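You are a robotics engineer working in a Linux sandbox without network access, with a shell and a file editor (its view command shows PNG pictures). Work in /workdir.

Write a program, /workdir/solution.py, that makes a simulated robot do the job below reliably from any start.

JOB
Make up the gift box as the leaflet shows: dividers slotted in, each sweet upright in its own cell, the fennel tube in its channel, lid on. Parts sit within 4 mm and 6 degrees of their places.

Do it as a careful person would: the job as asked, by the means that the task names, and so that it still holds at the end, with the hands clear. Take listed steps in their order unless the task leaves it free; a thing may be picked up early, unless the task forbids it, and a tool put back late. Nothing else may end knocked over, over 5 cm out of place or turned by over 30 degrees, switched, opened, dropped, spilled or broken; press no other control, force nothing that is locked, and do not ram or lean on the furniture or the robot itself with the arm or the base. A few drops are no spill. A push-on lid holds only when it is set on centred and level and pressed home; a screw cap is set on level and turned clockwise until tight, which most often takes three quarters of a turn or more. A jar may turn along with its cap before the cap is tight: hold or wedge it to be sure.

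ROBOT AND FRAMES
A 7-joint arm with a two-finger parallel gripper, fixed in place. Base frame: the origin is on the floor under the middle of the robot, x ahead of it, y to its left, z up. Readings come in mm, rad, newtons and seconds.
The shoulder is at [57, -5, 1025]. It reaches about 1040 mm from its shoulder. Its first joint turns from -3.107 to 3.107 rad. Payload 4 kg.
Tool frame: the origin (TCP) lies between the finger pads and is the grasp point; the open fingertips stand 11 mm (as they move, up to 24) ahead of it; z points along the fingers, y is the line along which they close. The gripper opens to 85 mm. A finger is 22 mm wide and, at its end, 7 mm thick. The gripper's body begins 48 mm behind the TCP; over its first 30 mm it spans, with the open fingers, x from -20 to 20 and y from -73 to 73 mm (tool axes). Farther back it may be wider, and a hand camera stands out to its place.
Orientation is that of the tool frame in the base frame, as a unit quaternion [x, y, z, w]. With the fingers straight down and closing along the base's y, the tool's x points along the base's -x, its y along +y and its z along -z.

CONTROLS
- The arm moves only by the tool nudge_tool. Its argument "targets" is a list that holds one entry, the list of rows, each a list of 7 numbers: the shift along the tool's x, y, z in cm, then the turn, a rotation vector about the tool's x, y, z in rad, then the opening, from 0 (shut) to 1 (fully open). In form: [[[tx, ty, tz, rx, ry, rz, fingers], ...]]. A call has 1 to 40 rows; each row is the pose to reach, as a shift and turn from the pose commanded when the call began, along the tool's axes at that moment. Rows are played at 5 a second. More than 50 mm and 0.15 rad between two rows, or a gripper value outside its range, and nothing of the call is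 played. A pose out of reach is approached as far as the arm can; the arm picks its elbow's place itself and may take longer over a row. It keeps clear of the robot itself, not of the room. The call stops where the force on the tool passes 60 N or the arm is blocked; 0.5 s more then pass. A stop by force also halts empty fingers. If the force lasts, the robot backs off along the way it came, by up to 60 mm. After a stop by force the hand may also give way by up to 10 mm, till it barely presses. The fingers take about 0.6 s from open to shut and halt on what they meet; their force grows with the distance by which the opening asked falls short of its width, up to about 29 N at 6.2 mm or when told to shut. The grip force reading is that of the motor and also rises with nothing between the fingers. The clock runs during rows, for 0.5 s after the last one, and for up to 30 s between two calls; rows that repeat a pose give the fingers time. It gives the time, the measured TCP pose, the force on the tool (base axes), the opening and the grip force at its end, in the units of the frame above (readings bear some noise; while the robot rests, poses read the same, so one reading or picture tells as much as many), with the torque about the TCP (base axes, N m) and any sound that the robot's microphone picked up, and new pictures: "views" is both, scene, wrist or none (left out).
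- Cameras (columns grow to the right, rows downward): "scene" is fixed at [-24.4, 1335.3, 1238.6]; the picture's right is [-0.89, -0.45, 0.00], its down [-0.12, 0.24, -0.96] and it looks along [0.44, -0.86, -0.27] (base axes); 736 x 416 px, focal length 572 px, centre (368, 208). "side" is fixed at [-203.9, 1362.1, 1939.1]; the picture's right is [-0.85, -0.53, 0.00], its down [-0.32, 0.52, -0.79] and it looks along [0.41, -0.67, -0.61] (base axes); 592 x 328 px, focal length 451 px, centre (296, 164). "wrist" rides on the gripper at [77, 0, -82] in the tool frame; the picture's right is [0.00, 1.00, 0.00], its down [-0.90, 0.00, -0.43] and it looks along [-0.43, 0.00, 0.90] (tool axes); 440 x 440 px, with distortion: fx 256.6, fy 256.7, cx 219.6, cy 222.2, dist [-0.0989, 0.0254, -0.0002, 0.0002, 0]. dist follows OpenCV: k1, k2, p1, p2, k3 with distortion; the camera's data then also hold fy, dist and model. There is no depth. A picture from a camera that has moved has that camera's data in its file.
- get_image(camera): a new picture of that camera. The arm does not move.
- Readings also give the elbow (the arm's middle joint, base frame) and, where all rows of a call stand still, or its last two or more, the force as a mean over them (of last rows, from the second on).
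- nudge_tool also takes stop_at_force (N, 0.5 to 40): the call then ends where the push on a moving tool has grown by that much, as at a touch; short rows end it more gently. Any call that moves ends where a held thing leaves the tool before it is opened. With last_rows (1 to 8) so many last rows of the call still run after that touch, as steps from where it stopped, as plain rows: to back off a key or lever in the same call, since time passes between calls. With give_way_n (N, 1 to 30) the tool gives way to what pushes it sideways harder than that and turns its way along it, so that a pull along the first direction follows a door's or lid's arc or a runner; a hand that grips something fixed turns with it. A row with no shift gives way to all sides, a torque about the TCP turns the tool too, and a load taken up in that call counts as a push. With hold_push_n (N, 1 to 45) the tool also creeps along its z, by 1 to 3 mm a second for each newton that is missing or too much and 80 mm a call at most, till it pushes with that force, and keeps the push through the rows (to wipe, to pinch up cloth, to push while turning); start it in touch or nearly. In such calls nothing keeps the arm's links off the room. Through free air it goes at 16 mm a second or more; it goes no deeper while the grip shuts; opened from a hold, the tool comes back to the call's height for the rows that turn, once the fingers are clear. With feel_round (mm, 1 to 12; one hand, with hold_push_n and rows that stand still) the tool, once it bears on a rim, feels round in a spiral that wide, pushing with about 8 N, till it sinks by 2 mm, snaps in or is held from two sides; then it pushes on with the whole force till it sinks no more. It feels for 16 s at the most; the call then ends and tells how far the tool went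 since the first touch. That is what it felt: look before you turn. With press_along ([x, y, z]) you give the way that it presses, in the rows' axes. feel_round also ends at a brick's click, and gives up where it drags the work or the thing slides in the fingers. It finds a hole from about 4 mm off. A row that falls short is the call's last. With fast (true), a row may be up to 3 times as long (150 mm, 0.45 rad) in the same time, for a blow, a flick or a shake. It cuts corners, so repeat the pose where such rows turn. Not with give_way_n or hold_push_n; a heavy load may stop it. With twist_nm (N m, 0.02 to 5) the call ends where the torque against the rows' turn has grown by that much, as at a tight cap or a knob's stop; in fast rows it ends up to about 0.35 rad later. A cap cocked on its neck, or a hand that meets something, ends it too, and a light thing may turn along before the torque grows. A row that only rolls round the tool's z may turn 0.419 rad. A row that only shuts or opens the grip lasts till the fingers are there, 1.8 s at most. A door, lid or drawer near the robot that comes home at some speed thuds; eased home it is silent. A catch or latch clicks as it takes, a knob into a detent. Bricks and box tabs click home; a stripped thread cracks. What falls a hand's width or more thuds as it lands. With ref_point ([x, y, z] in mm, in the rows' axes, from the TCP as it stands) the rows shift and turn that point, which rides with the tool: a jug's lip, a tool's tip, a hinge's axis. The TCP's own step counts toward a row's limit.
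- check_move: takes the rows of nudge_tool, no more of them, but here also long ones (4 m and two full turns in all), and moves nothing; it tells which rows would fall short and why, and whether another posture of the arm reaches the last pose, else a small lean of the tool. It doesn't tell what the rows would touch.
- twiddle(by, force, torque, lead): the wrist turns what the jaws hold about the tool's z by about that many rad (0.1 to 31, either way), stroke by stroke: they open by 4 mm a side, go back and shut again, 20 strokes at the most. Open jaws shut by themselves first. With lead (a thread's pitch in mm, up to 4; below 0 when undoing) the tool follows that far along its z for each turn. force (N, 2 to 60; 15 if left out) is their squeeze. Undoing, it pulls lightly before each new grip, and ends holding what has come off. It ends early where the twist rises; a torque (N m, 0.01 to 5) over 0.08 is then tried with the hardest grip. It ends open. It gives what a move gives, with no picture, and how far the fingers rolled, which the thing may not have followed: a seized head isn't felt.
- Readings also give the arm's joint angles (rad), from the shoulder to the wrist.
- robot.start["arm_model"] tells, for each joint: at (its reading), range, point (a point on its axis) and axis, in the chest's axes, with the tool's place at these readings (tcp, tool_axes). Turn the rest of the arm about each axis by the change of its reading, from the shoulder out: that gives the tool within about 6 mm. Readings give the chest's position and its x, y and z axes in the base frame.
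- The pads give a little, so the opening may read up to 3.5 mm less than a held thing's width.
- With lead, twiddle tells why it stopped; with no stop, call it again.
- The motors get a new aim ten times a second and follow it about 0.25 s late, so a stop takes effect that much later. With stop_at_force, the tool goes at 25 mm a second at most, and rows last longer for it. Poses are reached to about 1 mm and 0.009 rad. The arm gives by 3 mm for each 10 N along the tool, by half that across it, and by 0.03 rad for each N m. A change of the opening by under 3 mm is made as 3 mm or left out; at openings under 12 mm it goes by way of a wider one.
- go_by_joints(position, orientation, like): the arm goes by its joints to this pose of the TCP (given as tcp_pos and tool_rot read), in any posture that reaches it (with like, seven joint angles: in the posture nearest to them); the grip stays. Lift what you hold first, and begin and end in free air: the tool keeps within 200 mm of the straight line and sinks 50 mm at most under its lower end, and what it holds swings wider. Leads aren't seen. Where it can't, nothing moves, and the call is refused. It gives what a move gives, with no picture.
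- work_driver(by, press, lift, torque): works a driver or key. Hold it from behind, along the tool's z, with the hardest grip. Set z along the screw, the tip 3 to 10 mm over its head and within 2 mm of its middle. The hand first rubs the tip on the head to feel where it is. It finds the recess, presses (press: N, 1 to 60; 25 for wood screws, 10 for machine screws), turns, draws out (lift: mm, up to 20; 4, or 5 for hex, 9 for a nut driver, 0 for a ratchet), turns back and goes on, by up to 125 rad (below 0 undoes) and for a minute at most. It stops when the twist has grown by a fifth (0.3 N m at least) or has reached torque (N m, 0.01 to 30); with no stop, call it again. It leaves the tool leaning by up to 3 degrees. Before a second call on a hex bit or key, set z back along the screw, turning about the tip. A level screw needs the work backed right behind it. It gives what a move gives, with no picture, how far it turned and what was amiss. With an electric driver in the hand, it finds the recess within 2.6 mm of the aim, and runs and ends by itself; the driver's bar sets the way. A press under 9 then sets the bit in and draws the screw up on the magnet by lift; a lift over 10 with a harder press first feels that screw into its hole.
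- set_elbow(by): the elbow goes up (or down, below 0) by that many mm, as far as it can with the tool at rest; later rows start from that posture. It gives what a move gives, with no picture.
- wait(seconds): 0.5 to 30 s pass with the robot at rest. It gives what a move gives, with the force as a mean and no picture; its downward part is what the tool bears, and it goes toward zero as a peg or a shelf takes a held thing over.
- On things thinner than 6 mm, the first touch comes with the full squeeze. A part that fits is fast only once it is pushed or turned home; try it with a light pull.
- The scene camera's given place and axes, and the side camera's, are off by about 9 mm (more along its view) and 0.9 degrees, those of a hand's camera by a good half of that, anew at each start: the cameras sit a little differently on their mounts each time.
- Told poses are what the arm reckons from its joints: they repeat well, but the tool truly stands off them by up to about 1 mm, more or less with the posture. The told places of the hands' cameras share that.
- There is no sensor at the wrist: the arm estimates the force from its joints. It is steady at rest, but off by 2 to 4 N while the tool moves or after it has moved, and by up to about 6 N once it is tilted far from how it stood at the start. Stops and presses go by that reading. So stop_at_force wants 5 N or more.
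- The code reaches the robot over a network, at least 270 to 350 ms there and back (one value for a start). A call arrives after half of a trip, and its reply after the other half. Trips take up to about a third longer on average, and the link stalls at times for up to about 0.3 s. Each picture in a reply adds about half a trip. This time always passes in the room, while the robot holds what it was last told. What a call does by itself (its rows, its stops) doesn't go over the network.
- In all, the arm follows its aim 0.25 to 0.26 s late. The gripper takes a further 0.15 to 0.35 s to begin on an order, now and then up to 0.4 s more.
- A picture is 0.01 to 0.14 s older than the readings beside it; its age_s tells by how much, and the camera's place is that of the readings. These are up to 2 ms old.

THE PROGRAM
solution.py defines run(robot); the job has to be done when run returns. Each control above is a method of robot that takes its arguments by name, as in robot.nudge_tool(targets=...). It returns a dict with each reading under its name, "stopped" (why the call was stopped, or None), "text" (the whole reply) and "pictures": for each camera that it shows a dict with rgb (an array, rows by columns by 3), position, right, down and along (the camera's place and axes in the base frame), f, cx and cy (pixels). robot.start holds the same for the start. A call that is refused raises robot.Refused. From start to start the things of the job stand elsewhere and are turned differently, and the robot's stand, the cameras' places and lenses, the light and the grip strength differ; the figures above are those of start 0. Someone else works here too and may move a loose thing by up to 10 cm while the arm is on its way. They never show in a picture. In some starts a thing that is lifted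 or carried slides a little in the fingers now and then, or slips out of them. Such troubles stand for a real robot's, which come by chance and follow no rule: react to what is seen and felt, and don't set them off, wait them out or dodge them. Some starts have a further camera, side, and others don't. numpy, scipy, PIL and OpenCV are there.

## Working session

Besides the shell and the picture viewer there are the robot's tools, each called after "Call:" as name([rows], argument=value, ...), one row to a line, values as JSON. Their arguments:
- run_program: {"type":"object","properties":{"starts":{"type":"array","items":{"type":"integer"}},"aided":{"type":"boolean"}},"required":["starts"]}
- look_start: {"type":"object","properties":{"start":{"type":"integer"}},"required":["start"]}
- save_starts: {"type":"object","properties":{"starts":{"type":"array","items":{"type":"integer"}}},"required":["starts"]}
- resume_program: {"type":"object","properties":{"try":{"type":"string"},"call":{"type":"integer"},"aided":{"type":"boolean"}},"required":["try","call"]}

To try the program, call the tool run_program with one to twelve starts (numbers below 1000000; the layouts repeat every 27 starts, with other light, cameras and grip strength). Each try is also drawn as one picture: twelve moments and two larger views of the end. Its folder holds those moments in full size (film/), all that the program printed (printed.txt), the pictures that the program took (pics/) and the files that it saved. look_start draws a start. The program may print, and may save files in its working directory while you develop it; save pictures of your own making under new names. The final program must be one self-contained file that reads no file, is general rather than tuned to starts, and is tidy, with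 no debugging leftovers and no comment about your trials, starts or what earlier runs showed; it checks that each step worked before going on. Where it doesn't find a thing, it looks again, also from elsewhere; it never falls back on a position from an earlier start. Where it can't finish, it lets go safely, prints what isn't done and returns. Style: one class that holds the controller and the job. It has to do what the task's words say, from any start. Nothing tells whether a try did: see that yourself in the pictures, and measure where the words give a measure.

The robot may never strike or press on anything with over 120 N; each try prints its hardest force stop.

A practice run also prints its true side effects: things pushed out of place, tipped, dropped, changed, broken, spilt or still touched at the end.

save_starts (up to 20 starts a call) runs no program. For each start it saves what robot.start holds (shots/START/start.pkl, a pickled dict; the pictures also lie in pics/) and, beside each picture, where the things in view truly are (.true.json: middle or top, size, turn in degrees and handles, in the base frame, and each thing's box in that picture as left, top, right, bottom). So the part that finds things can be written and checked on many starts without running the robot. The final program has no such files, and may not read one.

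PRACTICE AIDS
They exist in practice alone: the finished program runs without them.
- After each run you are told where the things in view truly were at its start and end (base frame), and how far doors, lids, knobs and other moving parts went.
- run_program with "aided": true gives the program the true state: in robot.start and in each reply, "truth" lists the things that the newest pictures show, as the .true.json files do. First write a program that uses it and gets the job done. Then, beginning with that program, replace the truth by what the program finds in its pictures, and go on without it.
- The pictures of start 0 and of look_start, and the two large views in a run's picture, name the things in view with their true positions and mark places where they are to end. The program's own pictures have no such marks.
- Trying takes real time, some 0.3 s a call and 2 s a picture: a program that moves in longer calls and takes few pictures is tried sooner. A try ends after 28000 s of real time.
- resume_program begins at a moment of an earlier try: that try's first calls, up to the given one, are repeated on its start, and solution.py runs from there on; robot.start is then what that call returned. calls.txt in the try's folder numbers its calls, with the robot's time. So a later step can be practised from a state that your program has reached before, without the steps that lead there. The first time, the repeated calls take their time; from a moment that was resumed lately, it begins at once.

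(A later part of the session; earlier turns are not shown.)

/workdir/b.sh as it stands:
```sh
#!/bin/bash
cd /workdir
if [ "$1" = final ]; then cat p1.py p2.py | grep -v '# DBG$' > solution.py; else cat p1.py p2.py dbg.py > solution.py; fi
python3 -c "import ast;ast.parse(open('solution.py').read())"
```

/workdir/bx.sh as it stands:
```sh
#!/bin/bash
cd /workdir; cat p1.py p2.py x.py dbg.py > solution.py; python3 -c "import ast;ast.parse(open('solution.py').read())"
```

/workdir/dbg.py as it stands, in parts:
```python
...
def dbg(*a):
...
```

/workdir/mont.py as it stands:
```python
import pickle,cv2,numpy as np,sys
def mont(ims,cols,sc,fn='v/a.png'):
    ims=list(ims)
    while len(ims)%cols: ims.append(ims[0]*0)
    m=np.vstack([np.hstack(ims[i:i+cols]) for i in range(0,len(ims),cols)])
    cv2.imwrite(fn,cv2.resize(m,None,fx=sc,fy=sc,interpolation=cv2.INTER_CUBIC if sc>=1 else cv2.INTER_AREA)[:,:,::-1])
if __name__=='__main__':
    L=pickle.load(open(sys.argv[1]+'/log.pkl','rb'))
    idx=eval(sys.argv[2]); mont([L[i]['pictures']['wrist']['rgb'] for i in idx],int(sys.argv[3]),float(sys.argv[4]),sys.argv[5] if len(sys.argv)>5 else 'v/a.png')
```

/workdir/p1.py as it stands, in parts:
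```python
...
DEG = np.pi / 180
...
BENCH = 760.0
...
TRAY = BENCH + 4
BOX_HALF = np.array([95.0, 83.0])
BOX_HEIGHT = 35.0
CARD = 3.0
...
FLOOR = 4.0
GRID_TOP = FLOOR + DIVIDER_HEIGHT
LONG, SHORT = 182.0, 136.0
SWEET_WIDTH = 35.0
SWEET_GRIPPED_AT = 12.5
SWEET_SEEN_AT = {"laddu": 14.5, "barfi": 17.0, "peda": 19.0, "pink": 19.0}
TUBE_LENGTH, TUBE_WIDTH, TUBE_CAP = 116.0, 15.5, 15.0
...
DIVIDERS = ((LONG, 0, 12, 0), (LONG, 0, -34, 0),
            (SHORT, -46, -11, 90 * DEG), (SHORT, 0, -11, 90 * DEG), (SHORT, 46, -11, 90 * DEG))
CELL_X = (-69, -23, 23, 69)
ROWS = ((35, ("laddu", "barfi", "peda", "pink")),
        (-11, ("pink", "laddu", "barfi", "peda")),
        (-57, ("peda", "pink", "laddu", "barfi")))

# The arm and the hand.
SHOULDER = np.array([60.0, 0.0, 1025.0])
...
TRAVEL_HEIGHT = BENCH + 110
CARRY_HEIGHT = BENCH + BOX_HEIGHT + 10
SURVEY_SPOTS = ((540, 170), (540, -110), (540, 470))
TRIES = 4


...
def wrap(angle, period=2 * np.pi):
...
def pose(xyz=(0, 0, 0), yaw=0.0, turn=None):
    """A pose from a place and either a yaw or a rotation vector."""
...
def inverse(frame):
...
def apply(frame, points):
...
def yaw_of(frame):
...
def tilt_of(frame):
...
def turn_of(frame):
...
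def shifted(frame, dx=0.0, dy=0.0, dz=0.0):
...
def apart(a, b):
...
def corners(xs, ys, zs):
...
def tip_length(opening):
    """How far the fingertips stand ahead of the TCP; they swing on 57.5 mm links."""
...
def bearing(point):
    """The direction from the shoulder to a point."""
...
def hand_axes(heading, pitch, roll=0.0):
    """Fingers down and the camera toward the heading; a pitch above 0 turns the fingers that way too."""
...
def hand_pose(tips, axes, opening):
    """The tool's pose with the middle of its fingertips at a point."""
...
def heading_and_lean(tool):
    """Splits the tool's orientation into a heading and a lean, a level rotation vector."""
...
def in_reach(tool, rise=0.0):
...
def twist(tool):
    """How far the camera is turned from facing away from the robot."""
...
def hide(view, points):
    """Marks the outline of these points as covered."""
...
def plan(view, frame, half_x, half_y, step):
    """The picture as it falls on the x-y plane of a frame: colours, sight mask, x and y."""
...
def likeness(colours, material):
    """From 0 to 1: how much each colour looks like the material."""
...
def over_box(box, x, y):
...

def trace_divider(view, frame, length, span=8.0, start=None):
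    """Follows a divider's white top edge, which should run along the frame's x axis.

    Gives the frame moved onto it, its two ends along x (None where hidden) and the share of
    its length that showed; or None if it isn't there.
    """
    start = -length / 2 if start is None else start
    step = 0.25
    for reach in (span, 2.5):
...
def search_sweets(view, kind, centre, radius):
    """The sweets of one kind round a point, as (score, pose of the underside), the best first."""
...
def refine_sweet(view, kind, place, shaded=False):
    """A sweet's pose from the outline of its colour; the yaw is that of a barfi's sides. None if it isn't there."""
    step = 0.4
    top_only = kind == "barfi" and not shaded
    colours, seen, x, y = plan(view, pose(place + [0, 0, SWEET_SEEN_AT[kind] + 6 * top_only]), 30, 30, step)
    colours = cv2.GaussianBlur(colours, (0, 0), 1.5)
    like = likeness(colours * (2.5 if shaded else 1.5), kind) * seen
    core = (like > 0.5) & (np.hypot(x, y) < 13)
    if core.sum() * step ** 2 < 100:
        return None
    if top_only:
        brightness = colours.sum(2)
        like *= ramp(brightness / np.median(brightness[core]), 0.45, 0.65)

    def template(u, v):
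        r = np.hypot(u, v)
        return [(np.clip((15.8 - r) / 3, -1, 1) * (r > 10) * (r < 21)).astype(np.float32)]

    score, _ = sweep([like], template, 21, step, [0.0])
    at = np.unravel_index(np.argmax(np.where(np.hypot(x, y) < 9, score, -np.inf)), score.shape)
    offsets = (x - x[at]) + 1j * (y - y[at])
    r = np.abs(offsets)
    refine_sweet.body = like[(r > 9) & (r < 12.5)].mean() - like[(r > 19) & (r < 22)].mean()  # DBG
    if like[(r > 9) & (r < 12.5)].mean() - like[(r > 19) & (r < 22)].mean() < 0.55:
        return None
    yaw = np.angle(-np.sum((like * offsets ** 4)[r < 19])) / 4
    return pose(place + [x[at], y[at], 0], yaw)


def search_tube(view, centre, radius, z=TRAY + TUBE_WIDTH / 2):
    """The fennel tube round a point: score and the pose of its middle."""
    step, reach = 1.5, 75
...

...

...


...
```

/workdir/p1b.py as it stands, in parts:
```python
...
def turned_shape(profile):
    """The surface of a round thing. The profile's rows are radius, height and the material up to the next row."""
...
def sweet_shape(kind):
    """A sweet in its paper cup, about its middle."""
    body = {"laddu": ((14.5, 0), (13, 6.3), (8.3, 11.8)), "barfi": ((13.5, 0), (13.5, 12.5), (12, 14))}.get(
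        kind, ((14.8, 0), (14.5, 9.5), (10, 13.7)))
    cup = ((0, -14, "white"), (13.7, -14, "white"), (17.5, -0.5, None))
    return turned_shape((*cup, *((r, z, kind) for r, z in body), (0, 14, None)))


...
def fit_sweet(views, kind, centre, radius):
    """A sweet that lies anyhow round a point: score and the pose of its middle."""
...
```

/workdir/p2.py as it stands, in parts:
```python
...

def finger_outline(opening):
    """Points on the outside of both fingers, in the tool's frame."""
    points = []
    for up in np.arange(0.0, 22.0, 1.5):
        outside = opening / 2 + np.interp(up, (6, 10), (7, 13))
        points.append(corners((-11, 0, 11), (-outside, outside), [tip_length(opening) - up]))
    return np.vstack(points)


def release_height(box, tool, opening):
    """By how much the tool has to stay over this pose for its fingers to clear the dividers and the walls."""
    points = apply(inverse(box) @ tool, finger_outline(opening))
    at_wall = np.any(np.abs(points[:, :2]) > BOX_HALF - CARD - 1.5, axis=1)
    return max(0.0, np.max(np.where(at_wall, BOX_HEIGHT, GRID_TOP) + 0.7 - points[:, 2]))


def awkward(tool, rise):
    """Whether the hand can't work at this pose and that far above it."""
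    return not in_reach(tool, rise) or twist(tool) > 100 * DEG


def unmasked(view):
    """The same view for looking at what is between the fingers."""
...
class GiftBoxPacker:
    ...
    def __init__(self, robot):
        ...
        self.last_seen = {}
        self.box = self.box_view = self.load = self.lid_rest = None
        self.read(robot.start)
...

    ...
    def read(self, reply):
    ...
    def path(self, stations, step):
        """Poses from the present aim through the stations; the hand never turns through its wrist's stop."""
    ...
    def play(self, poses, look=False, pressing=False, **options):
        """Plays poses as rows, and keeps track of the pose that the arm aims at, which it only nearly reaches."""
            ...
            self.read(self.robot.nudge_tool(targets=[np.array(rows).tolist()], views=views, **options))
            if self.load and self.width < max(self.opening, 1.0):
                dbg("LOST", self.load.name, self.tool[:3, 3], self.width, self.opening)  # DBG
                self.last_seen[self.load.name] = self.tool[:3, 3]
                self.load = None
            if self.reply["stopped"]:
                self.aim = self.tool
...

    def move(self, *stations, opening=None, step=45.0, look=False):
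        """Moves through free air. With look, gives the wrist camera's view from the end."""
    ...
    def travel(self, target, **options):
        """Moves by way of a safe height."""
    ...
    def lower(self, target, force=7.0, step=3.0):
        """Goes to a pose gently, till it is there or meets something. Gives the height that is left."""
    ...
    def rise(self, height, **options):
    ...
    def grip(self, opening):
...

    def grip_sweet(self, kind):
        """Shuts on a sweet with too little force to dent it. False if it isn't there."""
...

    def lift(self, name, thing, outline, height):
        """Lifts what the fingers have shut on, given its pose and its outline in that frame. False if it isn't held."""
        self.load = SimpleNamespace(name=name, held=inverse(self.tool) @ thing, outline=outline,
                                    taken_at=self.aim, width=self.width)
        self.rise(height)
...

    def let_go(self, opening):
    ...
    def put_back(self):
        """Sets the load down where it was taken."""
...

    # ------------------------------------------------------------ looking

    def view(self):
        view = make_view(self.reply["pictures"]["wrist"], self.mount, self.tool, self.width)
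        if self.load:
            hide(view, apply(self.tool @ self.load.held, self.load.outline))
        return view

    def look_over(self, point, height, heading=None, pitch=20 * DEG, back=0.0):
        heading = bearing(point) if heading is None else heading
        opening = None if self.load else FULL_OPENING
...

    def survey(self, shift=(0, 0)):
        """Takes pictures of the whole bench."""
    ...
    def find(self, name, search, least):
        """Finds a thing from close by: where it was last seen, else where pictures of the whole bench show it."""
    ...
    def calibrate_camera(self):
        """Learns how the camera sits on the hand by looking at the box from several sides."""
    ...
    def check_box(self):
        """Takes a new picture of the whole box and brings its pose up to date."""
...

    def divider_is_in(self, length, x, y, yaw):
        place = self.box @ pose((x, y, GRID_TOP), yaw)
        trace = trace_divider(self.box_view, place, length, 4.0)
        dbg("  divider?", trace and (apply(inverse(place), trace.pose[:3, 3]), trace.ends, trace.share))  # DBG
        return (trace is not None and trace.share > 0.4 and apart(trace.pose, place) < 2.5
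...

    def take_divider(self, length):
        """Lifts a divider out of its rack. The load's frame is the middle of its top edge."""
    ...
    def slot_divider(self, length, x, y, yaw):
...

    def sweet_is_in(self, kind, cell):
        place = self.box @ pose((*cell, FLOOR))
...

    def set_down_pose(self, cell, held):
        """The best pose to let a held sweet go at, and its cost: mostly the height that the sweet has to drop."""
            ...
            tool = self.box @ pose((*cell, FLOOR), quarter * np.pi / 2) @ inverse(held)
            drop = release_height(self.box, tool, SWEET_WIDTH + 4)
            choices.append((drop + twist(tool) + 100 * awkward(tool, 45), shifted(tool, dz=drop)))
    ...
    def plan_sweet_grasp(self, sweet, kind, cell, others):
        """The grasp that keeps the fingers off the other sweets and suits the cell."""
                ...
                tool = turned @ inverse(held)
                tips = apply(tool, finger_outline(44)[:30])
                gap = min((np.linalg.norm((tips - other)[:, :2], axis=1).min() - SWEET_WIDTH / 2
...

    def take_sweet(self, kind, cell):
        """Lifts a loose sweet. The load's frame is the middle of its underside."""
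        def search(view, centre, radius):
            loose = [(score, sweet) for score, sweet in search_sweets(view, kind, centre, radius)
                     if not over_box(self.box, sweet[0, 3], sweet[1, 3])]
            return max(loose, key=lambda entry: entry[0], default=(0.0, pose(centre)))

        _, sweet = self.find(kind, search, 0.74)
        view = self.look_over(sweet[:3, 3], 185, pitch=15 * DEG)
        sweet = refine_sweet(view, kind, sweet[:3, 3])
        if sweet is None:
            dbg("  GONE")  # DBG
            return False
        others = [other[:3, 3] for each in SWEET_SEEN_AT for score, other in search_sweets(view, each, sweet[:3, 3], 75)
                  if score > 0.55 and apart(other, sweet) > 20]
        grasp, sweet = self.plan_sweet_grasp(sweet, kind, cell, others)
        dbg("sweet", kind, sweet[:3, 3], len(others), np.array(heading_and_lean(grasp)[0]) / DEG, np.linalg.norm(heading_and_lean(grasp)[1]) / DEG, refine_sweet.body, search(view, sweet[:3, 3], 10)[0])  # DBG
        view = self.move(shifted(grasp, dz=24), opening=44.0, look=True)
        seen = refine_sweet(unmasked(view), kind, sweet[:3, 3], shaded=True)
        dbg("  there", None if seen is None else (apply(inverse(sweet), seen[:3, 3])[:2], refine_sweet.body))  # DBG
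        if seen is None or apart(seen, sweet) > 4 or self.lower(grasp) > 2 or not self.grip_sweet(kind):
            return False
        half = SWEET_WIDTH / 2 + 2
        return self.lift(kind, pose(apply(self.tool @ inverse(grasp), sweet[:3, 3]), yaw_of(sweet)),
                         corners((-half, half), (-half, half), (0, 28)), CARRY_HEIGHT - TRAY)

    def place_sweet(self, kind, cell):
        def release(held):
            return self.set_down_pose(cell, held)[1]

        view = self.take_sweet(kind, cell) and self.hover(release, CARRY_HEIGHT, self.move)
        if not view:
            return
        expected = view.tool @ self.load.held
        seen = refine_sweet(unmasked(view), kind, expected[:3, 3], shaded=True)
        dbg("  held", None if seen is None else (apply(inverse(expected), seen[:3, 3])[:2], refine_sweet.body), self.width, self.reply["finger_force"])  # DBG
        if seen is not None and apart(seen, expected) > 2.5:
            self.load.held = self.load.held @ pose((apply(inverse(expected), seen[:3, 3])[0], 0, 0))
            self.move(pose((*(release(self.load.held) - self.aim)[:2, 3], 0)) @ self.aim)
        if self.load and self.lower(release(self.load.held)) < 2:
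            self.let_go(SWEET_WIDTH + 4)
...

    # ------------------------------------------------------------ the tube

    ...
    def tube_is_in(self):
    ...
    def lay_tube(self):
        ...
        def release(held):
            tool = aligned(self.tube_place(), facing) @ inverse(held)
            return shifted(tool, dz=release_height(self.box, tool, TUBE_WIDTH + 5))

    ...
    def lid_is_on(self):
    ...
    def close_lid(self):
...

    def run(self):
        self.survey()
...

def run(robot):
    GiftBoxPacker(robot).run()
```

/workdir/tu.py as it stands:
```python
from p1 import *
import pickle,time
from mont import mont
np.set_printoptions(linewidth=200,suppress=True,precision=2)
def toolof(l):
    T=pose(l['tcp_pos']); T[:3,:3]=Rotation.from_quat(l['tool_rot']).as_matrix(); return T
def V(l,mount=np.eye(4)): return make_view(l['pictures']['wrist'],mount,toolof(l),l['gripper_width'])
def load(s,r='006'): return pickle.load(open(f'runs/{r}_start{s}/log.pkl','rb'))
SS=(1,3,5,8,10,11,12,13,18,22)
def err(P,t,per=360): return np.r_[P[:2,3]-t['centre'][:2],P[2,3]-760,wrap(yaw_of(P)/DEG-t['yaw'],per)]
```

```bash
cd /workdir && python3 - <<'E'
s=open('p1b.py').read()
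s=s.replace('''    body = {"laddu": ((14.5, 0), (13, 6.3), (8.3, 11.8)), "barfi": ((13.5, 0), (13.5, 12.5), (12, 14))}.get(
        kind, ((14.8, 0), (14.5, 9.5), (10, 13.7)))
    cup = ((0, -14, "white"), (13.7, -14, "white"), (17.5, -0.5, None))
    return turned_shape((*cup, *((r, z, kind) for r, z in body), (0, 14, None)))
''','''    body = {"laddu": ((14.5, 0), (13, 6.3), (8.3, 11.8), (0, 14)),
            "barfi": ((13.5, 0), (13.5, 12.5), (12, 14), (0, 14)),
            "peda": ((14.8, 0), (14.5, 9.5), (10, 13.7), (6, 14)),
            "pink": ((14.8, 0), (14.5, 9.5), (10, 13.7), (0, 14))}[kind]
    cup = ((0, -14, "white"), (13.7, -14, "white"), (17.5, -0.5, None))
    return turned_shape((*cup, *((r, z, kind) for r, z in body)))
''')
open('p1b.py','w').write(s)

s=open('p1.py').read()
s=s.replace("SWEET_WIDTH = 35.0\n","SWEET_WIDTH, SWEET_HEIGHT = 35.0, 28.0\n").replace("CARRY_HEIGHT = BENCH + BOX_HEIGHT + 10","CARRY_HEIGHT = BENCH + BOX_HEIGHT + 8")
s=s.replace('''CELL_X = (-69, -23, 23, 69)
ROWS = ((35, ("laddu", "barfi", "peda", "pink")),
        (-11, ("pink", "laddu", "barfi", "peda")),
        (-57, ("peda", "pink", "laddu", "barfi")))
''','''CELL_X = (-69, -23, 23, 69)
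ROWS = ((35, ("laddu", "barfi", "peda", "pink")),
        (-11, ("pink", "laddu", "barfi", "peda")),
        (-57, ("peda", "pink", "laddu", "barfi")))
CELLS = [(kind, (x, y)) for y, kinds in ROWS for x, kind in zip(CELL_X, kinds)]
''')
s=s.replace("like[(r > 19) & (r < 22)].mean() < 0.55:","like[(r > 19) & (r < 22)].mean() < (0.5 if shaded else 0.7):")
s=s.replace('''def search_tube(''','''def ground_at(view, place):
    """The height that a loose sweet stands at: that of the tray where bare steel is round it, else of the bench."""
    colours, seen, x, y = plan(view, pose(place), 28, 28, 2.0)
    saturation = 1 - colours.min(2) / (colours.max(2) + 1)
    return TRAY if np.mean(saturation[seen & (np.hypot(x, y) > 23)] < 0.22) > 0.35 else BENCH


def search_tube(''')
s=s.replace('''def trace_divider(''','''def shows_divider(view, top, length):
    """Whether a thin white edge runs along the frame's x axis."""
    colours, seen, _, y = plan(view, top, length / 2 - 6, 14, 1.0)
    white = likeness(1.5 * colours, "white")
    across = np.abs(y[:, 0])
    on, beside = white[across <= 1].max(0), white[across >= 10].mean(0)
    return np.mean(on > 0.5) > 0.85 and beside.mean() < 0.5


def trace_divider(''')
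open('p1.py','w').write(s)

s=open('p2.py').read()
def between(s,a,b,new):
    i=s.index(a); j=s.index(b,i); return s[:i]+new+s[j:]
s=between(s,'def finger_outline','def awkward','''def finger_outline(opening):
    """Points on both fingers, in the tool's frame, from the tips up."""
    points = []
    for up in (*np.arange(0.0, 22.0, 1.5), *np.arange(24.0, 46.0, 3.0)):
        outside = opening / 2 + np.interp(up, (6, 10, 22, 45), (7, 13, 13, 17))
        points.append(corners((-11, 0, 11), (-outside, -opening / 2, opening / 2, outside), [tip_length(opening) - up]))
    return np.vstack(points)


def headroom(tool, opening, box, sweets=()):
    """By how much the hand has to stay over this pose to clear the tray, the box with its dividers and these sweets."""
    points = apply(tool, finger_outline(opening))
    outside = np.max(np.abs(apply(inverse(box), points)[:, :2]) - BOX_HALF, axis=1)
    ground = np.select([outside > 1.5, outside > -CARD - 1.5], [TRAY, BENCH + BOX_HEIGHT], BENCH + GRID_TOP)
    for sweet in sweets:
        near = np.linalg.norm((points - sweet[:3, 3])[:, :2], axis=1) < SWEET_WIDTH / 2 - 1
        ground[near] = np.maximum(ground[near], sweet[2, 3] + SWEET_HEIGHT)
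    return max(0.0, np.max(ground + 0.7 - points[:, 2]))


''')
s=s.replace("release_height(self.box, tool, SWEET_WIDTH + 4)","headroom(tool, SWEET_WIDTH + 4, self.box)").replace("release_height(self.box, tool, TUBE_WIDTH + 5)","headroom(tool, TUBE_WIDTH + 5, self.box)")
s=s.replace("finger_outline(44)[:30]","finger_outline(44)[:60]")
s=s.replace("self.box = self.box_view = self.load = self.lid_rest = None","self.box = self.box_view = self.load = self.lost = None")
s=s.replace('''            if self.load and self.width < max(self.opening, 1.0):''','''            if self.load and self.width < self.opening + 0.6:''')
s=s.replace('''                self.last_seen[self.load.name] = self.tool[:3, 3]
                self.load = None
''','''                self.last_seen[self.load.name] = (self.tool @ self.load.held)[:3, 3]
                self.lost, self.load = self.load, None
''')
s=between(s,'    def grip_sweet','    def lift','''    def grip_softly(self, asked, least):
        """Shuts on a sweet, from the opening asked down, with too little force to dent it. False if it isn't there."""
        for _ in range(20):
            self.grip(asked)
            force = self.reply["finger_force"]
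            dbg("  grip", asked, self.width, force)  # DBG
            if 2 <= force <= 6.5 and self.width > asked + 0.7:
                return True
            self.grip(asked + 6)
            asked += np.clip((force - 5) / 4.5, -1.1, 2.0)
            if asked < least:
                break
        return False

''')
s=s.replace('''taken_at=self.aim, width=self.width)''','''taken_at=self.aim, origin=thing, width=self.width)''')
s=s.replace('''    # ------------------------------------------------------------ looking
''','''    def slide(self, top, goal):
        """Lays the shut fingers on a light thing's top with about 2 N, and draws it along to the goal."""
        axes = (hand_axes(bearing(top[:3, 3]) + np.pi / 2, 0, roll) for roll in np.arange(-20, 21, 2) * DEG)
        touch = min((hand_pose(top[:3, 3], each, 0) for each in axes),
                    key=lambda tool: 100 * (not in_reach(tool, 20)) + tool[2, 2])
        self.travel(shifted(touch, dz=15), opening=0.0)
        forces = []
        for height in np.arange(3.5, -3.5, -0.6):
            self.play([shifted(touch, dz=height)] * 5, pressing=True)
            forces.append(self.reply["ft_force"][2])
            if len(forces) > 2 and forces[-1] > np.median(forces[:3]) + 1.6:
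                self.play(self.path([goal @ inverse(top) @ self.aim], 1.0), pressing=True)
                break
        dbg("  slide", height, forces)  # DBG
        self.rise(20)

    # ------------------------------------------------------------ looking
''')
s=s.replace('''    def survey(self''','''    def look_round(self, point):
        """Three views of a point from different sides."""
        spots = apply(pose((*point[:2], BENCH + 20), bearing(point)), [(-45, 50, 0), (45, 0, 0), (-45, -50, 0)])
        return [self.look_over(spot, 175, bearing(point)) for spot in spots]

    def survey(self''')
s=between(s,'    def divider_is_in','    def take_divider','''    def divider_is_in(self, length, x, y, yaw):
        return shows_divider(self.box_view, self.box @ pose((x, y, GRID_TOP), yaw), length)

''')
s=between(s,'    def sweet_is_in','    def set_down_pose','''    def sweet_in_cell(self, kind, cell):
        """The pose of the sweet that stands in a cell, in that cell's frame, or None."""
        place = self.box @ pose((*cell, FLOOR))
        sweet = refine_sweet(self.box_view, kind, place[:3, 3])
        if sweet is None:
            return None
        yaw = wrap(yaw_of(sweet) - yaw_of(place), np.pi / 2) if kind == "barfi" else 0.0
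        return pose(apply(inverse(place), sweet[:3, 3]), yaw)

    def sweet_is_in(self, kind, cell, within=3.0):
        sweet = self.sweet_in_cell(kind, cell)
        dbg("  sweet?", kind, cell, None if sweet is None else (sweet[:2, 3], yaw_of(sweet) / DEG, refine_sweet.body))  # DBG
        return sweet is not None and np.linalg.norm(sweet[:2, 3]) < within and abs(yaw_of(sweet)) < 4.5 * DEG

    def loose_sweets(self, view, kind, centre, radius):
        return [(score, sweet) for score, sweet in search_sweets(view, kind, centre, radius)
                if not over_box(self.box, sweet[0, 3], sweet[1, 3])]

''')
s=between(s,'    def take_sweet','    # ------------------------------------------------------------ the tube','''    def take_sweet(self, kind, cell):
        """Lifts a loose sweet. The load's frame is the middle of its underside."""
        def search(view, centre, radius):
            return max(self.loose_sweets(view, kind, centre, radius), key=lambda entry: entry[0],
                       default=(0.0, pose(centre)))

        _, sweet = self.find(kind, search, 0.74)
        view = self.look_over(sweet[:3, 3], 185, pitch=15 * DEG)
        sweet = refine_sweet(view, kind, np.r_[sweet[:2, 3], ground_at(view, sweet[:3, 3])])
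        if sweet is None:
            dbg("  GONE")  # DBG
            return False
        others = [other[:3, 3] for each in SWEET_SEEN_AT for score, other in search_sweets(view, each, sweet[:3, 3], 75)
                  if score > 0.55 and apart(other, sweet) > 20]
        grasp, sweet = self.plan_sweet_grasp(sweet, kind, cell, others)
        dbg("sweet", kind, sweet[:3, 3], len(others), np.array(heading_and_lean(grasp)[0]) / DEG, np.linalg.norm(heading_and_lean(grasp)[1]) / DEG, refine_sweet.body, search(view, sweet[:3, 3], 10)[0])  # DBG
        view = self.move(shifted(grasp, dz=24), opening=44.0, look=True)
        seen = refine_sweet(unmasked(view), kind, sweet[:3, 3], shaded=True)
        dbg("  there", None if seen is None else (apply(inverse(sweet), seen[:3, 3])[:2], refine_sweet.body))  # DBG
        if seen is None or apart(seen, sweet) > 4 or self.lower(grasp) > 2:
            return False
        if not self.grip_softly(self.sweet_grips[kind], SWEET_WIDTH - 5):
            return False
        self.sweet_grips[kind] = self.opening + (self.reply["finger_force"] - 4.2) / 12
        sweet = pose(apply(self.tool @ inverse(grasp), sweet[:3, 3]), yaw_of(sweet))
        return self.lift(kind, sweet, SWEET_OUTLINE, CARRY_HEIGHT - sweet[2, 3])

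    def carry_sweet(self, kind, cell):
        def release(held):
            return self.set_down_pose(cell, held)[1]

        view = self.take_sweet(kind, cell) and self.hover(release, CARRY_HEIGHT, self.move)
        if not view:
            return
        expected = view.tool @ self.load.held
        seen = refine_sweet(unmasked(view), kind, expected[:3, 3], shaded=True)
        dbg("  held", None if seen is None else (apply(inverse(expected), seen[:3, 3])[:2], refine_sweet.body), self.width, self.reply["finger_force"])  # DBG
        if seen is not None and apart(seen, expected) > 2.5:
            self.load.held = self.load.held @ pose((apply(inverse(expected), seen[:3, 3])[0], 0, 0))
            self.move(shifted(self.aim, *(release(self.load.held) - self.aim)[:2, 3]))
        if self.load and self.lower(release(self.load.held)) < 2 and self.load:
            self.lost = self.load
            self.last_seen[kind] = self.load.origin[:3, 3]
            self.let_go(SWEET_WIDTH + 4)
        self.put_back()

    def place_sweet(self, kind, cell):
        self.lost = None
        if self.sweet_in_cell(kind, cell) is None:
            self.carry_sweet(kind, cell)
            self.check_box()
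        if self.lost and self.sweet_in_cell(kind, cell) is None:
            self.rescue_sweet(kind, self.lost)
        for _ in range(3):
            sweet = self.sweet_in_cell(kind, cell)
            if sweet is None or self.sweet_is_in(kind, cell, 2.2):
                return
            goal = self.box @ pose((*cell, FLOOR + SWEET_HEIGHT))
            self.slide(goal @ sweet, goal @ pose(-0.2 * sweet[:3, 3]))
            self.check_box()

    # ------------------------------------------------------------ a sweet that has fallen

    def standing_sweets(self, near):
        """Kind and pose of each sweet that stands in its cell or, round a point, outside the box."""
        cells = [(kind, self.box @ pose((*cell, FLOOR)), self.sweet_in_cell(kind, cell)) for kind, cell in CELLS]
        view = self.look_over((*near[:2], BENCH), 300, back=40)
        return ([(kind, place @ sweet) for kind, place, sweet in cells if sweet is not None]
                + [(kind, sweet) for kind in SWEET_SEEN_AT
                   for score, sweet in self.loose_sweets(view, kind, near, 200) if score > 0.72])

    def see_fallen_sweet(self, kind, near, standing):
        """The pose of the middle of a sweet that lies anyhow near a point, or None."""
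        def fit(point, radius):
            views = self.look_round(point)
            for view in views:
                for other, sweet in standing:
                    if other == kind:
                        hide(view, apply(sweet, sweet_shape(kind).points + [0, 0, SWEET_HEIGHT / 2]))
            return fit_sweet(views, kind, point, radius)

        for shift in ((0, 0, 0), (0, -110, 0), (0, 110, 0), (-100, 0, 0), (100, 0, 0)):
            score, sweet = fit(near + shift, 75)
            dbg("  fallen?", score, sweet[:3, 3], tilt_of(sweet) / DEG)  # DBG
            if score > 0.25:
                score, sweet = fit(sweet[:3, 3], 20)
                dbg("  fallen", score, sweet[:3, 3], tilt_of(sweet) / DEG)  # DBG
                if score > 0.35:
                    return sweet if tilt_of(sweet) > 50 * DEG else pose(sweet[:3, 3])
        return None

    def plan_fallen_grasp(self, sweet, shape, others):
        """The grasp and opening that reach deepest past what stands round, and let the hand turn the sweet upright."""
        choices = []
        by_leaflet = apart(sweet, self.box) < 170
        for heading in np.arange(0, 360, 10) * DEG:
            for pitch in np.array([-20, -10, 0, 12, 24]) * DEG:
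                axes = hand_axes(heading, pitch)
                opening = np.ptp(apply(sweet, shape.points) @ axes[:3, 1]) + 7
                tool = hand_pose(sweet[:3, 3] + 4 * axes[:3, 2], axes, opening - 7)
                over = headroom(tool, opening, self.box, others)
                skew = np.arcsin(min(1.0, abs(axes[:3, 1] @ sweet[:3, 2])))
                left = min(tilt_of(hand_axes(0, end) @ inverse(axes) @ sweet) for end in RIGHTING_PITCHES)
                unfit = not in_reach(tool, 50) or (by_leaflet and pitch < (10 * DEG if twist(tool) < 80 * DEG else 0))
                cost = 2 * over + 10 * np.sin(2 * skew) + 6 * max(left, 0.2) + 0.5 * twist(tool) + 1000 * unfit
                choices.append((cost, shifted(tool, dz=over), opening, over, skew / DEG, pitch / DEG, left / DEG))
        dbg("  plan", min(choices, key=lambda choice: choice[0])[2:])  # DBG
        return min(choices, key=lambda choice: choice[0])[1:3]

    def plan_righting(self, spot, others):
        """The pose that sets the load down on a spot as upright as the hand can."""
        choices = []
        for heading in bearing(spot) + np.arange(-90, 91, 15) * DEG:
            for pitch in RIGHTING_PITCHES:
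                sweet = hand_axes(heading, pitch) @ self.load.held
                lowest = apply(sweet, self.load.outline)[:, 2].min()
                tool = pose(spot - [*sweet[:2, 3], lowest - 1]) @ hand_axes(heading, pitch)
                over = headroom(tool, self.width + 8, self.box, others)
                choices.append((2 * over + 15 * tilt_of(sweet) + twist(tool) + 1000 * awkward(tool, 50), shifted(tool, dz=over), over, pitch / DEG, tilt_of(sweet) / DEG))
        dbg("  righting", min(choices, key=lambda choice: choice[0])[2:])  # DBG
        return min(choices, key=lambda choice: choice[0])[1]

    def rescue_sweet(self, kind, lost):
        """Stands a sweet that has fallen back on the spot that it came from."""
        spot, near, shape = lost.origin[:3, 3], lost.last_at, sweet_shape(kind)
        for _ in range(2 * TRIES):
            standing = self.standing_sweets(spot + 0.3 * (self.box[:3, 3] - spot))
            dbg("RESCUE", kind, [other for other, _ in standing].count(kind), len(standing), near)  # DBG
            if [other for other, _ in standing].count(kind) >= len(ROWS):
                return
            sweet = self.see_fallen_sweet(kind, near, standing)
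            if sweet is None:
                return
            near, others = sweet[:3, 3], [other for _, other in standing]
            grasp, opening = self.plan_fallen_grasp(sweet, shape, others)
            self.travel(shifted(grasp, dz=35), opening=opening)
            self.lower(grasp)
            if self.grip_softly(opening - 6, 20) and self.lift(kind, sweet, shape.points, CARRY_HEIGHT + 22 - sweet[2, 3]):
                load, goal = self.load, self.plan_righting(spot, others)
                self.move(shifted(goal, dz=CARRY_HEIGHT + 4 - spot[2]), step=25.0)
                if self.load:
                    self.lower(goal)
                    self.let_go(load.width + 8)
                near = load.last_at
            self.check_box()

''')
s=s.replace('''            if self.load and self.width < self.opening + 0.6:
                dbg("LOST", self.load.name, self.tool[:3, 3], self.width, self.opening)  # DBG
                self.last_seen[self.load.name] = (self.tool @ self.load.held)[:3, 3]
                self.lost, self.load = self.load, None
''','''            if self.load:
                self.load.last_at = (self.tool @ self.load.held)[:3, 3]
                if self.width < self.opening + 0.6:
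                    dbg("LOST", self.load.name, self.tool[:3, 3], self.width, self.opening)  # DBG
                    self.load = None
''')
s=s.replace("self.load = self.lost = None","self.load = self.lifted = None")
s=s.replace('''        self.load = SimpleNamespace(name=name, held=inverse(self.tool) @ thing, outline=outline,
                                    taken_at=self.aim, origin=thing, width=self.width)''','''        self.load = self.lifted = SimpleNamespace(name=name, held=inverse(self.tool) @ thing, outline=outline,
                                                  origin=thing, taken_at=self.aim, width=self.width)''')
s=s.replace('''            self.lost = self.load
            self.last_seen[kind] = self.load.origin[:3, 3]
''','').replace("< 2 and self.load:","< 2:")
s=s.replace("        self.lost = None\n","        self.lifted = None\n").replace("if self.lost and self.sweet_in_cell","if self.lifted and self.sweet_in_cell").replace("self.rescue_sweet(kind, self.lost)","self.rescue_sweet(kind, self.lifted)")
s=between(s,'    def run(self)','def run(robot)','''    def achieve(self, is_done, attempt, *which):
        for _ in range(TRIES):
            if is_done(*which):
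                return
            attempt(*which)
        if not is_done(*which):
            raise RuntimeError("several tries failed")

    def cells_in_order(self):
        """The cells nearest to the sweets come first, so that no sweet is carried over an empty one."""
        found = [entry for view in self.overview for kind in ("barfi", "peda")
                 for entry in self.loose_sweets(view, kind, view.camera[:3, 3] + [60, 0, 0], 240)]
        tray = np.median([sweet[:3, 3] for score, sweet in found if score > 0.7] or [self.box[:3, 3]], axis=0)
        return sorted(CELLS, key=lambda entry: np.linalg.norm(apply(self.box, (*entry[1], 0)) - tray))

    def run(self):
        self.survey()
        self.calibrate_camera()
        self.check_box()
        for divider in DIVIDERS:
            self.achieve(self.divider_is_in, lambda *d: (self.slot_divider(*d), self.check_box()), *divider)
        for kind, cell in self.cells_in_order() * 2:
            self.achieve(self.sweet_is_in, self.place_sweet, kind, cell)
        for _ in range(TRIES):
            self.lay_tube()
            self.check_box()
            if self.tube_is_in():
                break
        self.check_box()
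        for _ in range(2):
            self.close_lid()
            if self.lid_is_on():
                break


''')
open('p2.py','w').write(s)
s=open('p1.py').read()
s=s.replace("TRIES = 4\n","RIGHTING_PITCHES = np.array([12, 25, 35, 45, 55]) * DEG\nTRIES = 4\n")
open('p1.py','w').write(s)
s=open('p2.py').read()
s=s.replace("SWEET_OUTLINE","corners((-19, 19), (-19, 19), (0, SWEET_HEIGHT))")
open('p2.py','w').write(s)
E
sed -i 's/cat p1.py p2.py/cat p1.py p1b.py p2.py/g' b.sh bx.sh; sed -i 's/^from p1 import \*/from p1 import *\nexec(open("p1b.py").read())/' tu.py
cat > x.py <<'E'

def drop_at(p, goal, step=25.0):
    """Carries toward the goal and beyond, opening so that the load leaves about there."""
    d = (goal - p.aim)[:3, 3]; d[2] = 0; d /= np.linalg.norm(d)
    start = pose(-3 * step * d) @ goal
    p.move(start, step=step)
    if not p.load: return
    poses = [pose(k * step * d) @ start for k in range(1, 5)]
    poses += poses[-1:] * 3
    rows = [[*(inverse(p.aim) @ e)[:3, 3] / 10, *turn_of(inverse(p.aim) @ e), (p.opening + (12 if k >= 1 else 0)) / 85] for k, e in enumerate(poses)]
    p.read(p.robot.nudge_tool(targets=[np.array(rows).tolist()], views="none"))
    p.load.last_at = (p.tool @ p.load.held)[:3, 3]
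    p.aim = p.tool; p.load = None; p.opening += 12
    dbg("DROP", goal[:3, 3], p.tool[:3, 3], (p.reply["stopped"] or "")[:40])
    p.rise(25)

class Clumsy(GiftBoxPacker):
    dropped = set()
    def hover(self, place, bottom, go):
        if self.load and self.load.name in SWEET_SEEN_AT:
            goal = place(self.load.held); cell = apply(inverse(self.box), (goal @ self.load.held)[:3, 3])
            key = tuple(np.round(cell[:2] / 23).astype(int))
            if key not in self.dropped:
                self.dropped.add(key)
                rng = np.random.default_rng(int(abs(goal[0, 3]) * 10))
                goal = shifted(goal, dz=self.aim[2, 3] - goal[2, 3])
                d = (self.aim - goal)[:3, 3]; d /= np.linalg.norm(d)
                inside = [k for k in range(0, 300, 2) if over_box(self.box, *((goal @ self.load.held)[:2, 3] + k * d[:2]))]
                drop_at(self, pose(d * rng.uniform(0, max(inside) + 12)) @ goal)
                return None
        return super().hover(place, bottom, go)

def run(robot):
    p = Clumsy(robot)
    p.survey(); p.calibrate_camera(); p.check_box()
    dbg([p.divider_is_in(*d) for d in DIVIDERS])
    for kind, cell in p.cells_in_order() * 2:
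        dbg("CELL", kind, cell)
        p.achieve(p.sweet_is_in, p.place_sweet, kind, cell)
E
./bx.sh
```

```text
(no output)
```

Call:
resume_program(try="runs/011_start2", call=83, aided=true)

```text
start 2: the program ran to its end; ended at 603 s after 124 calls; force stops 0; side effects: none; picture: runs/015_start2/film.png
truly, at the start (base frame, mm): open gift box middle [560.0, 182.0, 777.0], turned 56.0 degrees; long divider middle [520.0, 470.0, 778.0], turned 0.0 degrees; long divider middle [520.0, 445.0, 778.0], turned 0.0 degrees; short divider middle [520.0, 420.0, 778.0], turned 0.0 degrees; short divider middle [520.0, 395.0, 778.0], turned 0.0 degrees; short divider middle [520.0, 370.0, 778.0], turned 0.0 degrees; gift box lid middle [543.0, 603.0, 786.0], turned 175.0 degrees; orange laddu middle [460.0, -16.0, 778.0], turned -93.0 degrees; orange laddu middle [456.0, -80.0, 778.0], turned -93.0 degrees; orange laddu middle [441.0, -157.0, 778.0], turned 80.0 degrees; pistachio barfi middle [512.0, -19.0, 778.0], turned -93.0 degrees; pistachio barfi middle [508.0, -83.0, 778.0], turned -93.0 degrees; pistachio barfi middle [505.0, -147.0, 778.0], turned -93.0 degrees; brown peda middle [564.0, -22.0, 778.0], turned -93.0 degrees; brown peda middle [560.0, -86.0, 778.0], turned -93.0 degrees; brown peda middle [556.0, -149.0, 778.0], turned -93.0 degrees
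truly, at the end (base frame, mm): open gift box middle [560.0, 182.0, 777.0], turned 55.0 degrees; long divider middle [550.0, 189.0, 774.0], turned 55.0 degrees; long divider middle [588.0, 163.0, 774.0], turned 55.0 degrees; short divider middle [568.0, 176.0, 774.0], turned -35.0 degrees; short divider middle [542.0, 138.0, 774.0], turned -35.0 degrees; short divider middle [595.0, 214.0, 774.0], turned -35.0 degrees; gift box lid middle [543.0, 603.0, 786.0], turned 175.0 degrees; orange laddu middle [459.0, -16.0, 778.0], turned -93.0 degrees; orange laddu middle [456.0, -80.0, 778.0], turned -93.0 degrees; orange laddu middle [441.0, -157.0, 778.0], turned 80.0 degrees; pistachio barfi middle [495.0, -20.0, 778.0], turned -82.0 degrees; pistachio barfi middle [508.0, -83.0, 778.0], turned -93.0 degrees; pistachio barfi middle [505.0, -147.0, 778.0], turned -93.0 degrees; brown peda middle [530.0, -13.0, 778.0], turned 80.0 degrees; brown peda middle [565.0, -19.0, 778.0], turned -110.0 degrees; brown peda middle [562.0, -22.0, 806.0], turned -79.0 degrees
EXC
```

```bash
cd /workdir && grep -v '  box\|there\|lower -\?0' runs/015_start2/dbg.txt | cut -c1-150 | awk '!/ grip /||!g++; !/ grip /{g=0}' | head -90
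```

```text
#3 find box 0.88 [564.8 181.7] 57.00
#4 box [564.64 185.32 760.  ] 55.49 0.52 118
#9 calib 5 [-2.26  4.13 -5.25] [-0.21 -0.15  0.25] [559.9 182.9 760. ] 55.25 0.15
#10 (True True True True True)
#10 CELL peda (-69 -57)
#10   sweet? peda (-69 -57) None
#11 find peda 0.99 [563.93 -19.31] 0.00
#12 sweet peda [563.53 -20.51 764.  ] 4 -3.55 12.00 0.99 1.00
#15   grip 33.20 35.60 5.80
#18 DROP [564.03  83.28 838.57] [565.  108.5 838.8] 
#21 RESCUE peda 0 7 [567.57 112.42 803.55]
#24   fallen? 0.24 [556.3   49.14 781.2 ] 101.70
#27   fallen? 0.71 [556.88  49.83 778.09] 101.64
#30   fallen 0.60 [555.99  47.97 780.3 ] 100.14
#30   plan (40.96 0.00 3.02 0.00 45.23)
#33   grip 34.96 35.60 0.70
#36   righting (0.00 55.00 45.27)
#42 RESCUE peda 1 5 [563.57 -20.51 784.36]
#45   fallen? 0.34 [560.59 -84.5  776.93] 3.89
#48   fallen 0.55 [560.63 -83.89 777.27] 9.77
#48   plan (40.74 0.00 0.00 12.00 0.00)
#51   grip 34.74 35.60 0.60
#54   righting (0.00 12.00 0.25)
#60 RESCUE peda 1 5 [563.7 -20.8 779.7]
#63   fallen? 0.35 [573.69 -25.01 784.47] 109.50
#66   fallen 0.38 [573.5  -24.93 785.19] 110.88
#66   plan (40.99 0.00 2.54 -20.00 35.98)
#69   grip 34.99 35.30 0.00
#72   righting (0.00 55.00 35.76)
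#78 RESCUE peda 2 9 [563.39 -20.68 782.46]
#81   fallen? 0.14 [551.85  -4.78 774.32] 102.07
#84   fallen? 0.50 [ 556.67 -148.66  777.06] 0.86
#87   fallen 0.54 [ 557.11 -148.41  776.1 ] 7.70
#87   plan (41.05 0.00 0.00 12.00 0.00)
#90   grip 35.05 35.60 0.00
#93   righting (0.00 12.00 0.23)
#95   lower 22.28 (0.60 0.80 -0.80) stopped in row 10: the force on the tool changed b
#99 RESCUE peda 2 9 [563.45 -20.65 801.09]
#102   fallen? 0.25 [562.27 -19.84 808.02] 12.72
#105   fallen? 0.11 [626.21 -95.27 769.22] 161.74
#108   fallen? 0.11 [519.93   3.51 772.44] 128.77
#111   fallen? 0.04 [532.06  -8.53 784.13] 116.06
#114   fallen? 0.04 [581.11 -28.77 812.62] 102.54
#114   sweet? peda (-69 -57) None
#115 find peda 0.87 [565.43 -20.81] 0.00
#116   GONE
#117   sweet? peda (-69 -57) None
#118 find peda 0.86 [565.43 -20.81] 0.00
#119   GONE
#120   sweet? peda (-69 -57) None
#121 find peda 0.86 [565.43 -20.81] 0.00
#122   GONE
#123   sweet? peda (-69 -57) None
Traceback (most recent call last):
  File "solution.py", line 1533, in run
    try: _run(_Spy(robot))
         ~~~~^^^^^^^^^^^^^
  File "solution.py", line 1507, in run
    p.achieve(p.sweet_is_in, p.place_sweet, kind, cell)
    ~~~~~~~~~^^^^^^^^^^^^^^^^^^^^^^^^^^^^^^^^^^^^^^^^^^
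  File "solution.py", line 1438, in achieve
    raise RuntimeError("several tries failed")
RuntimeError: several tries failed
```

```bash
cd /workdir && python3 mont.py runs/015_start2 "[21,42,78]" 3 0.9
```

```text
(no output)
```

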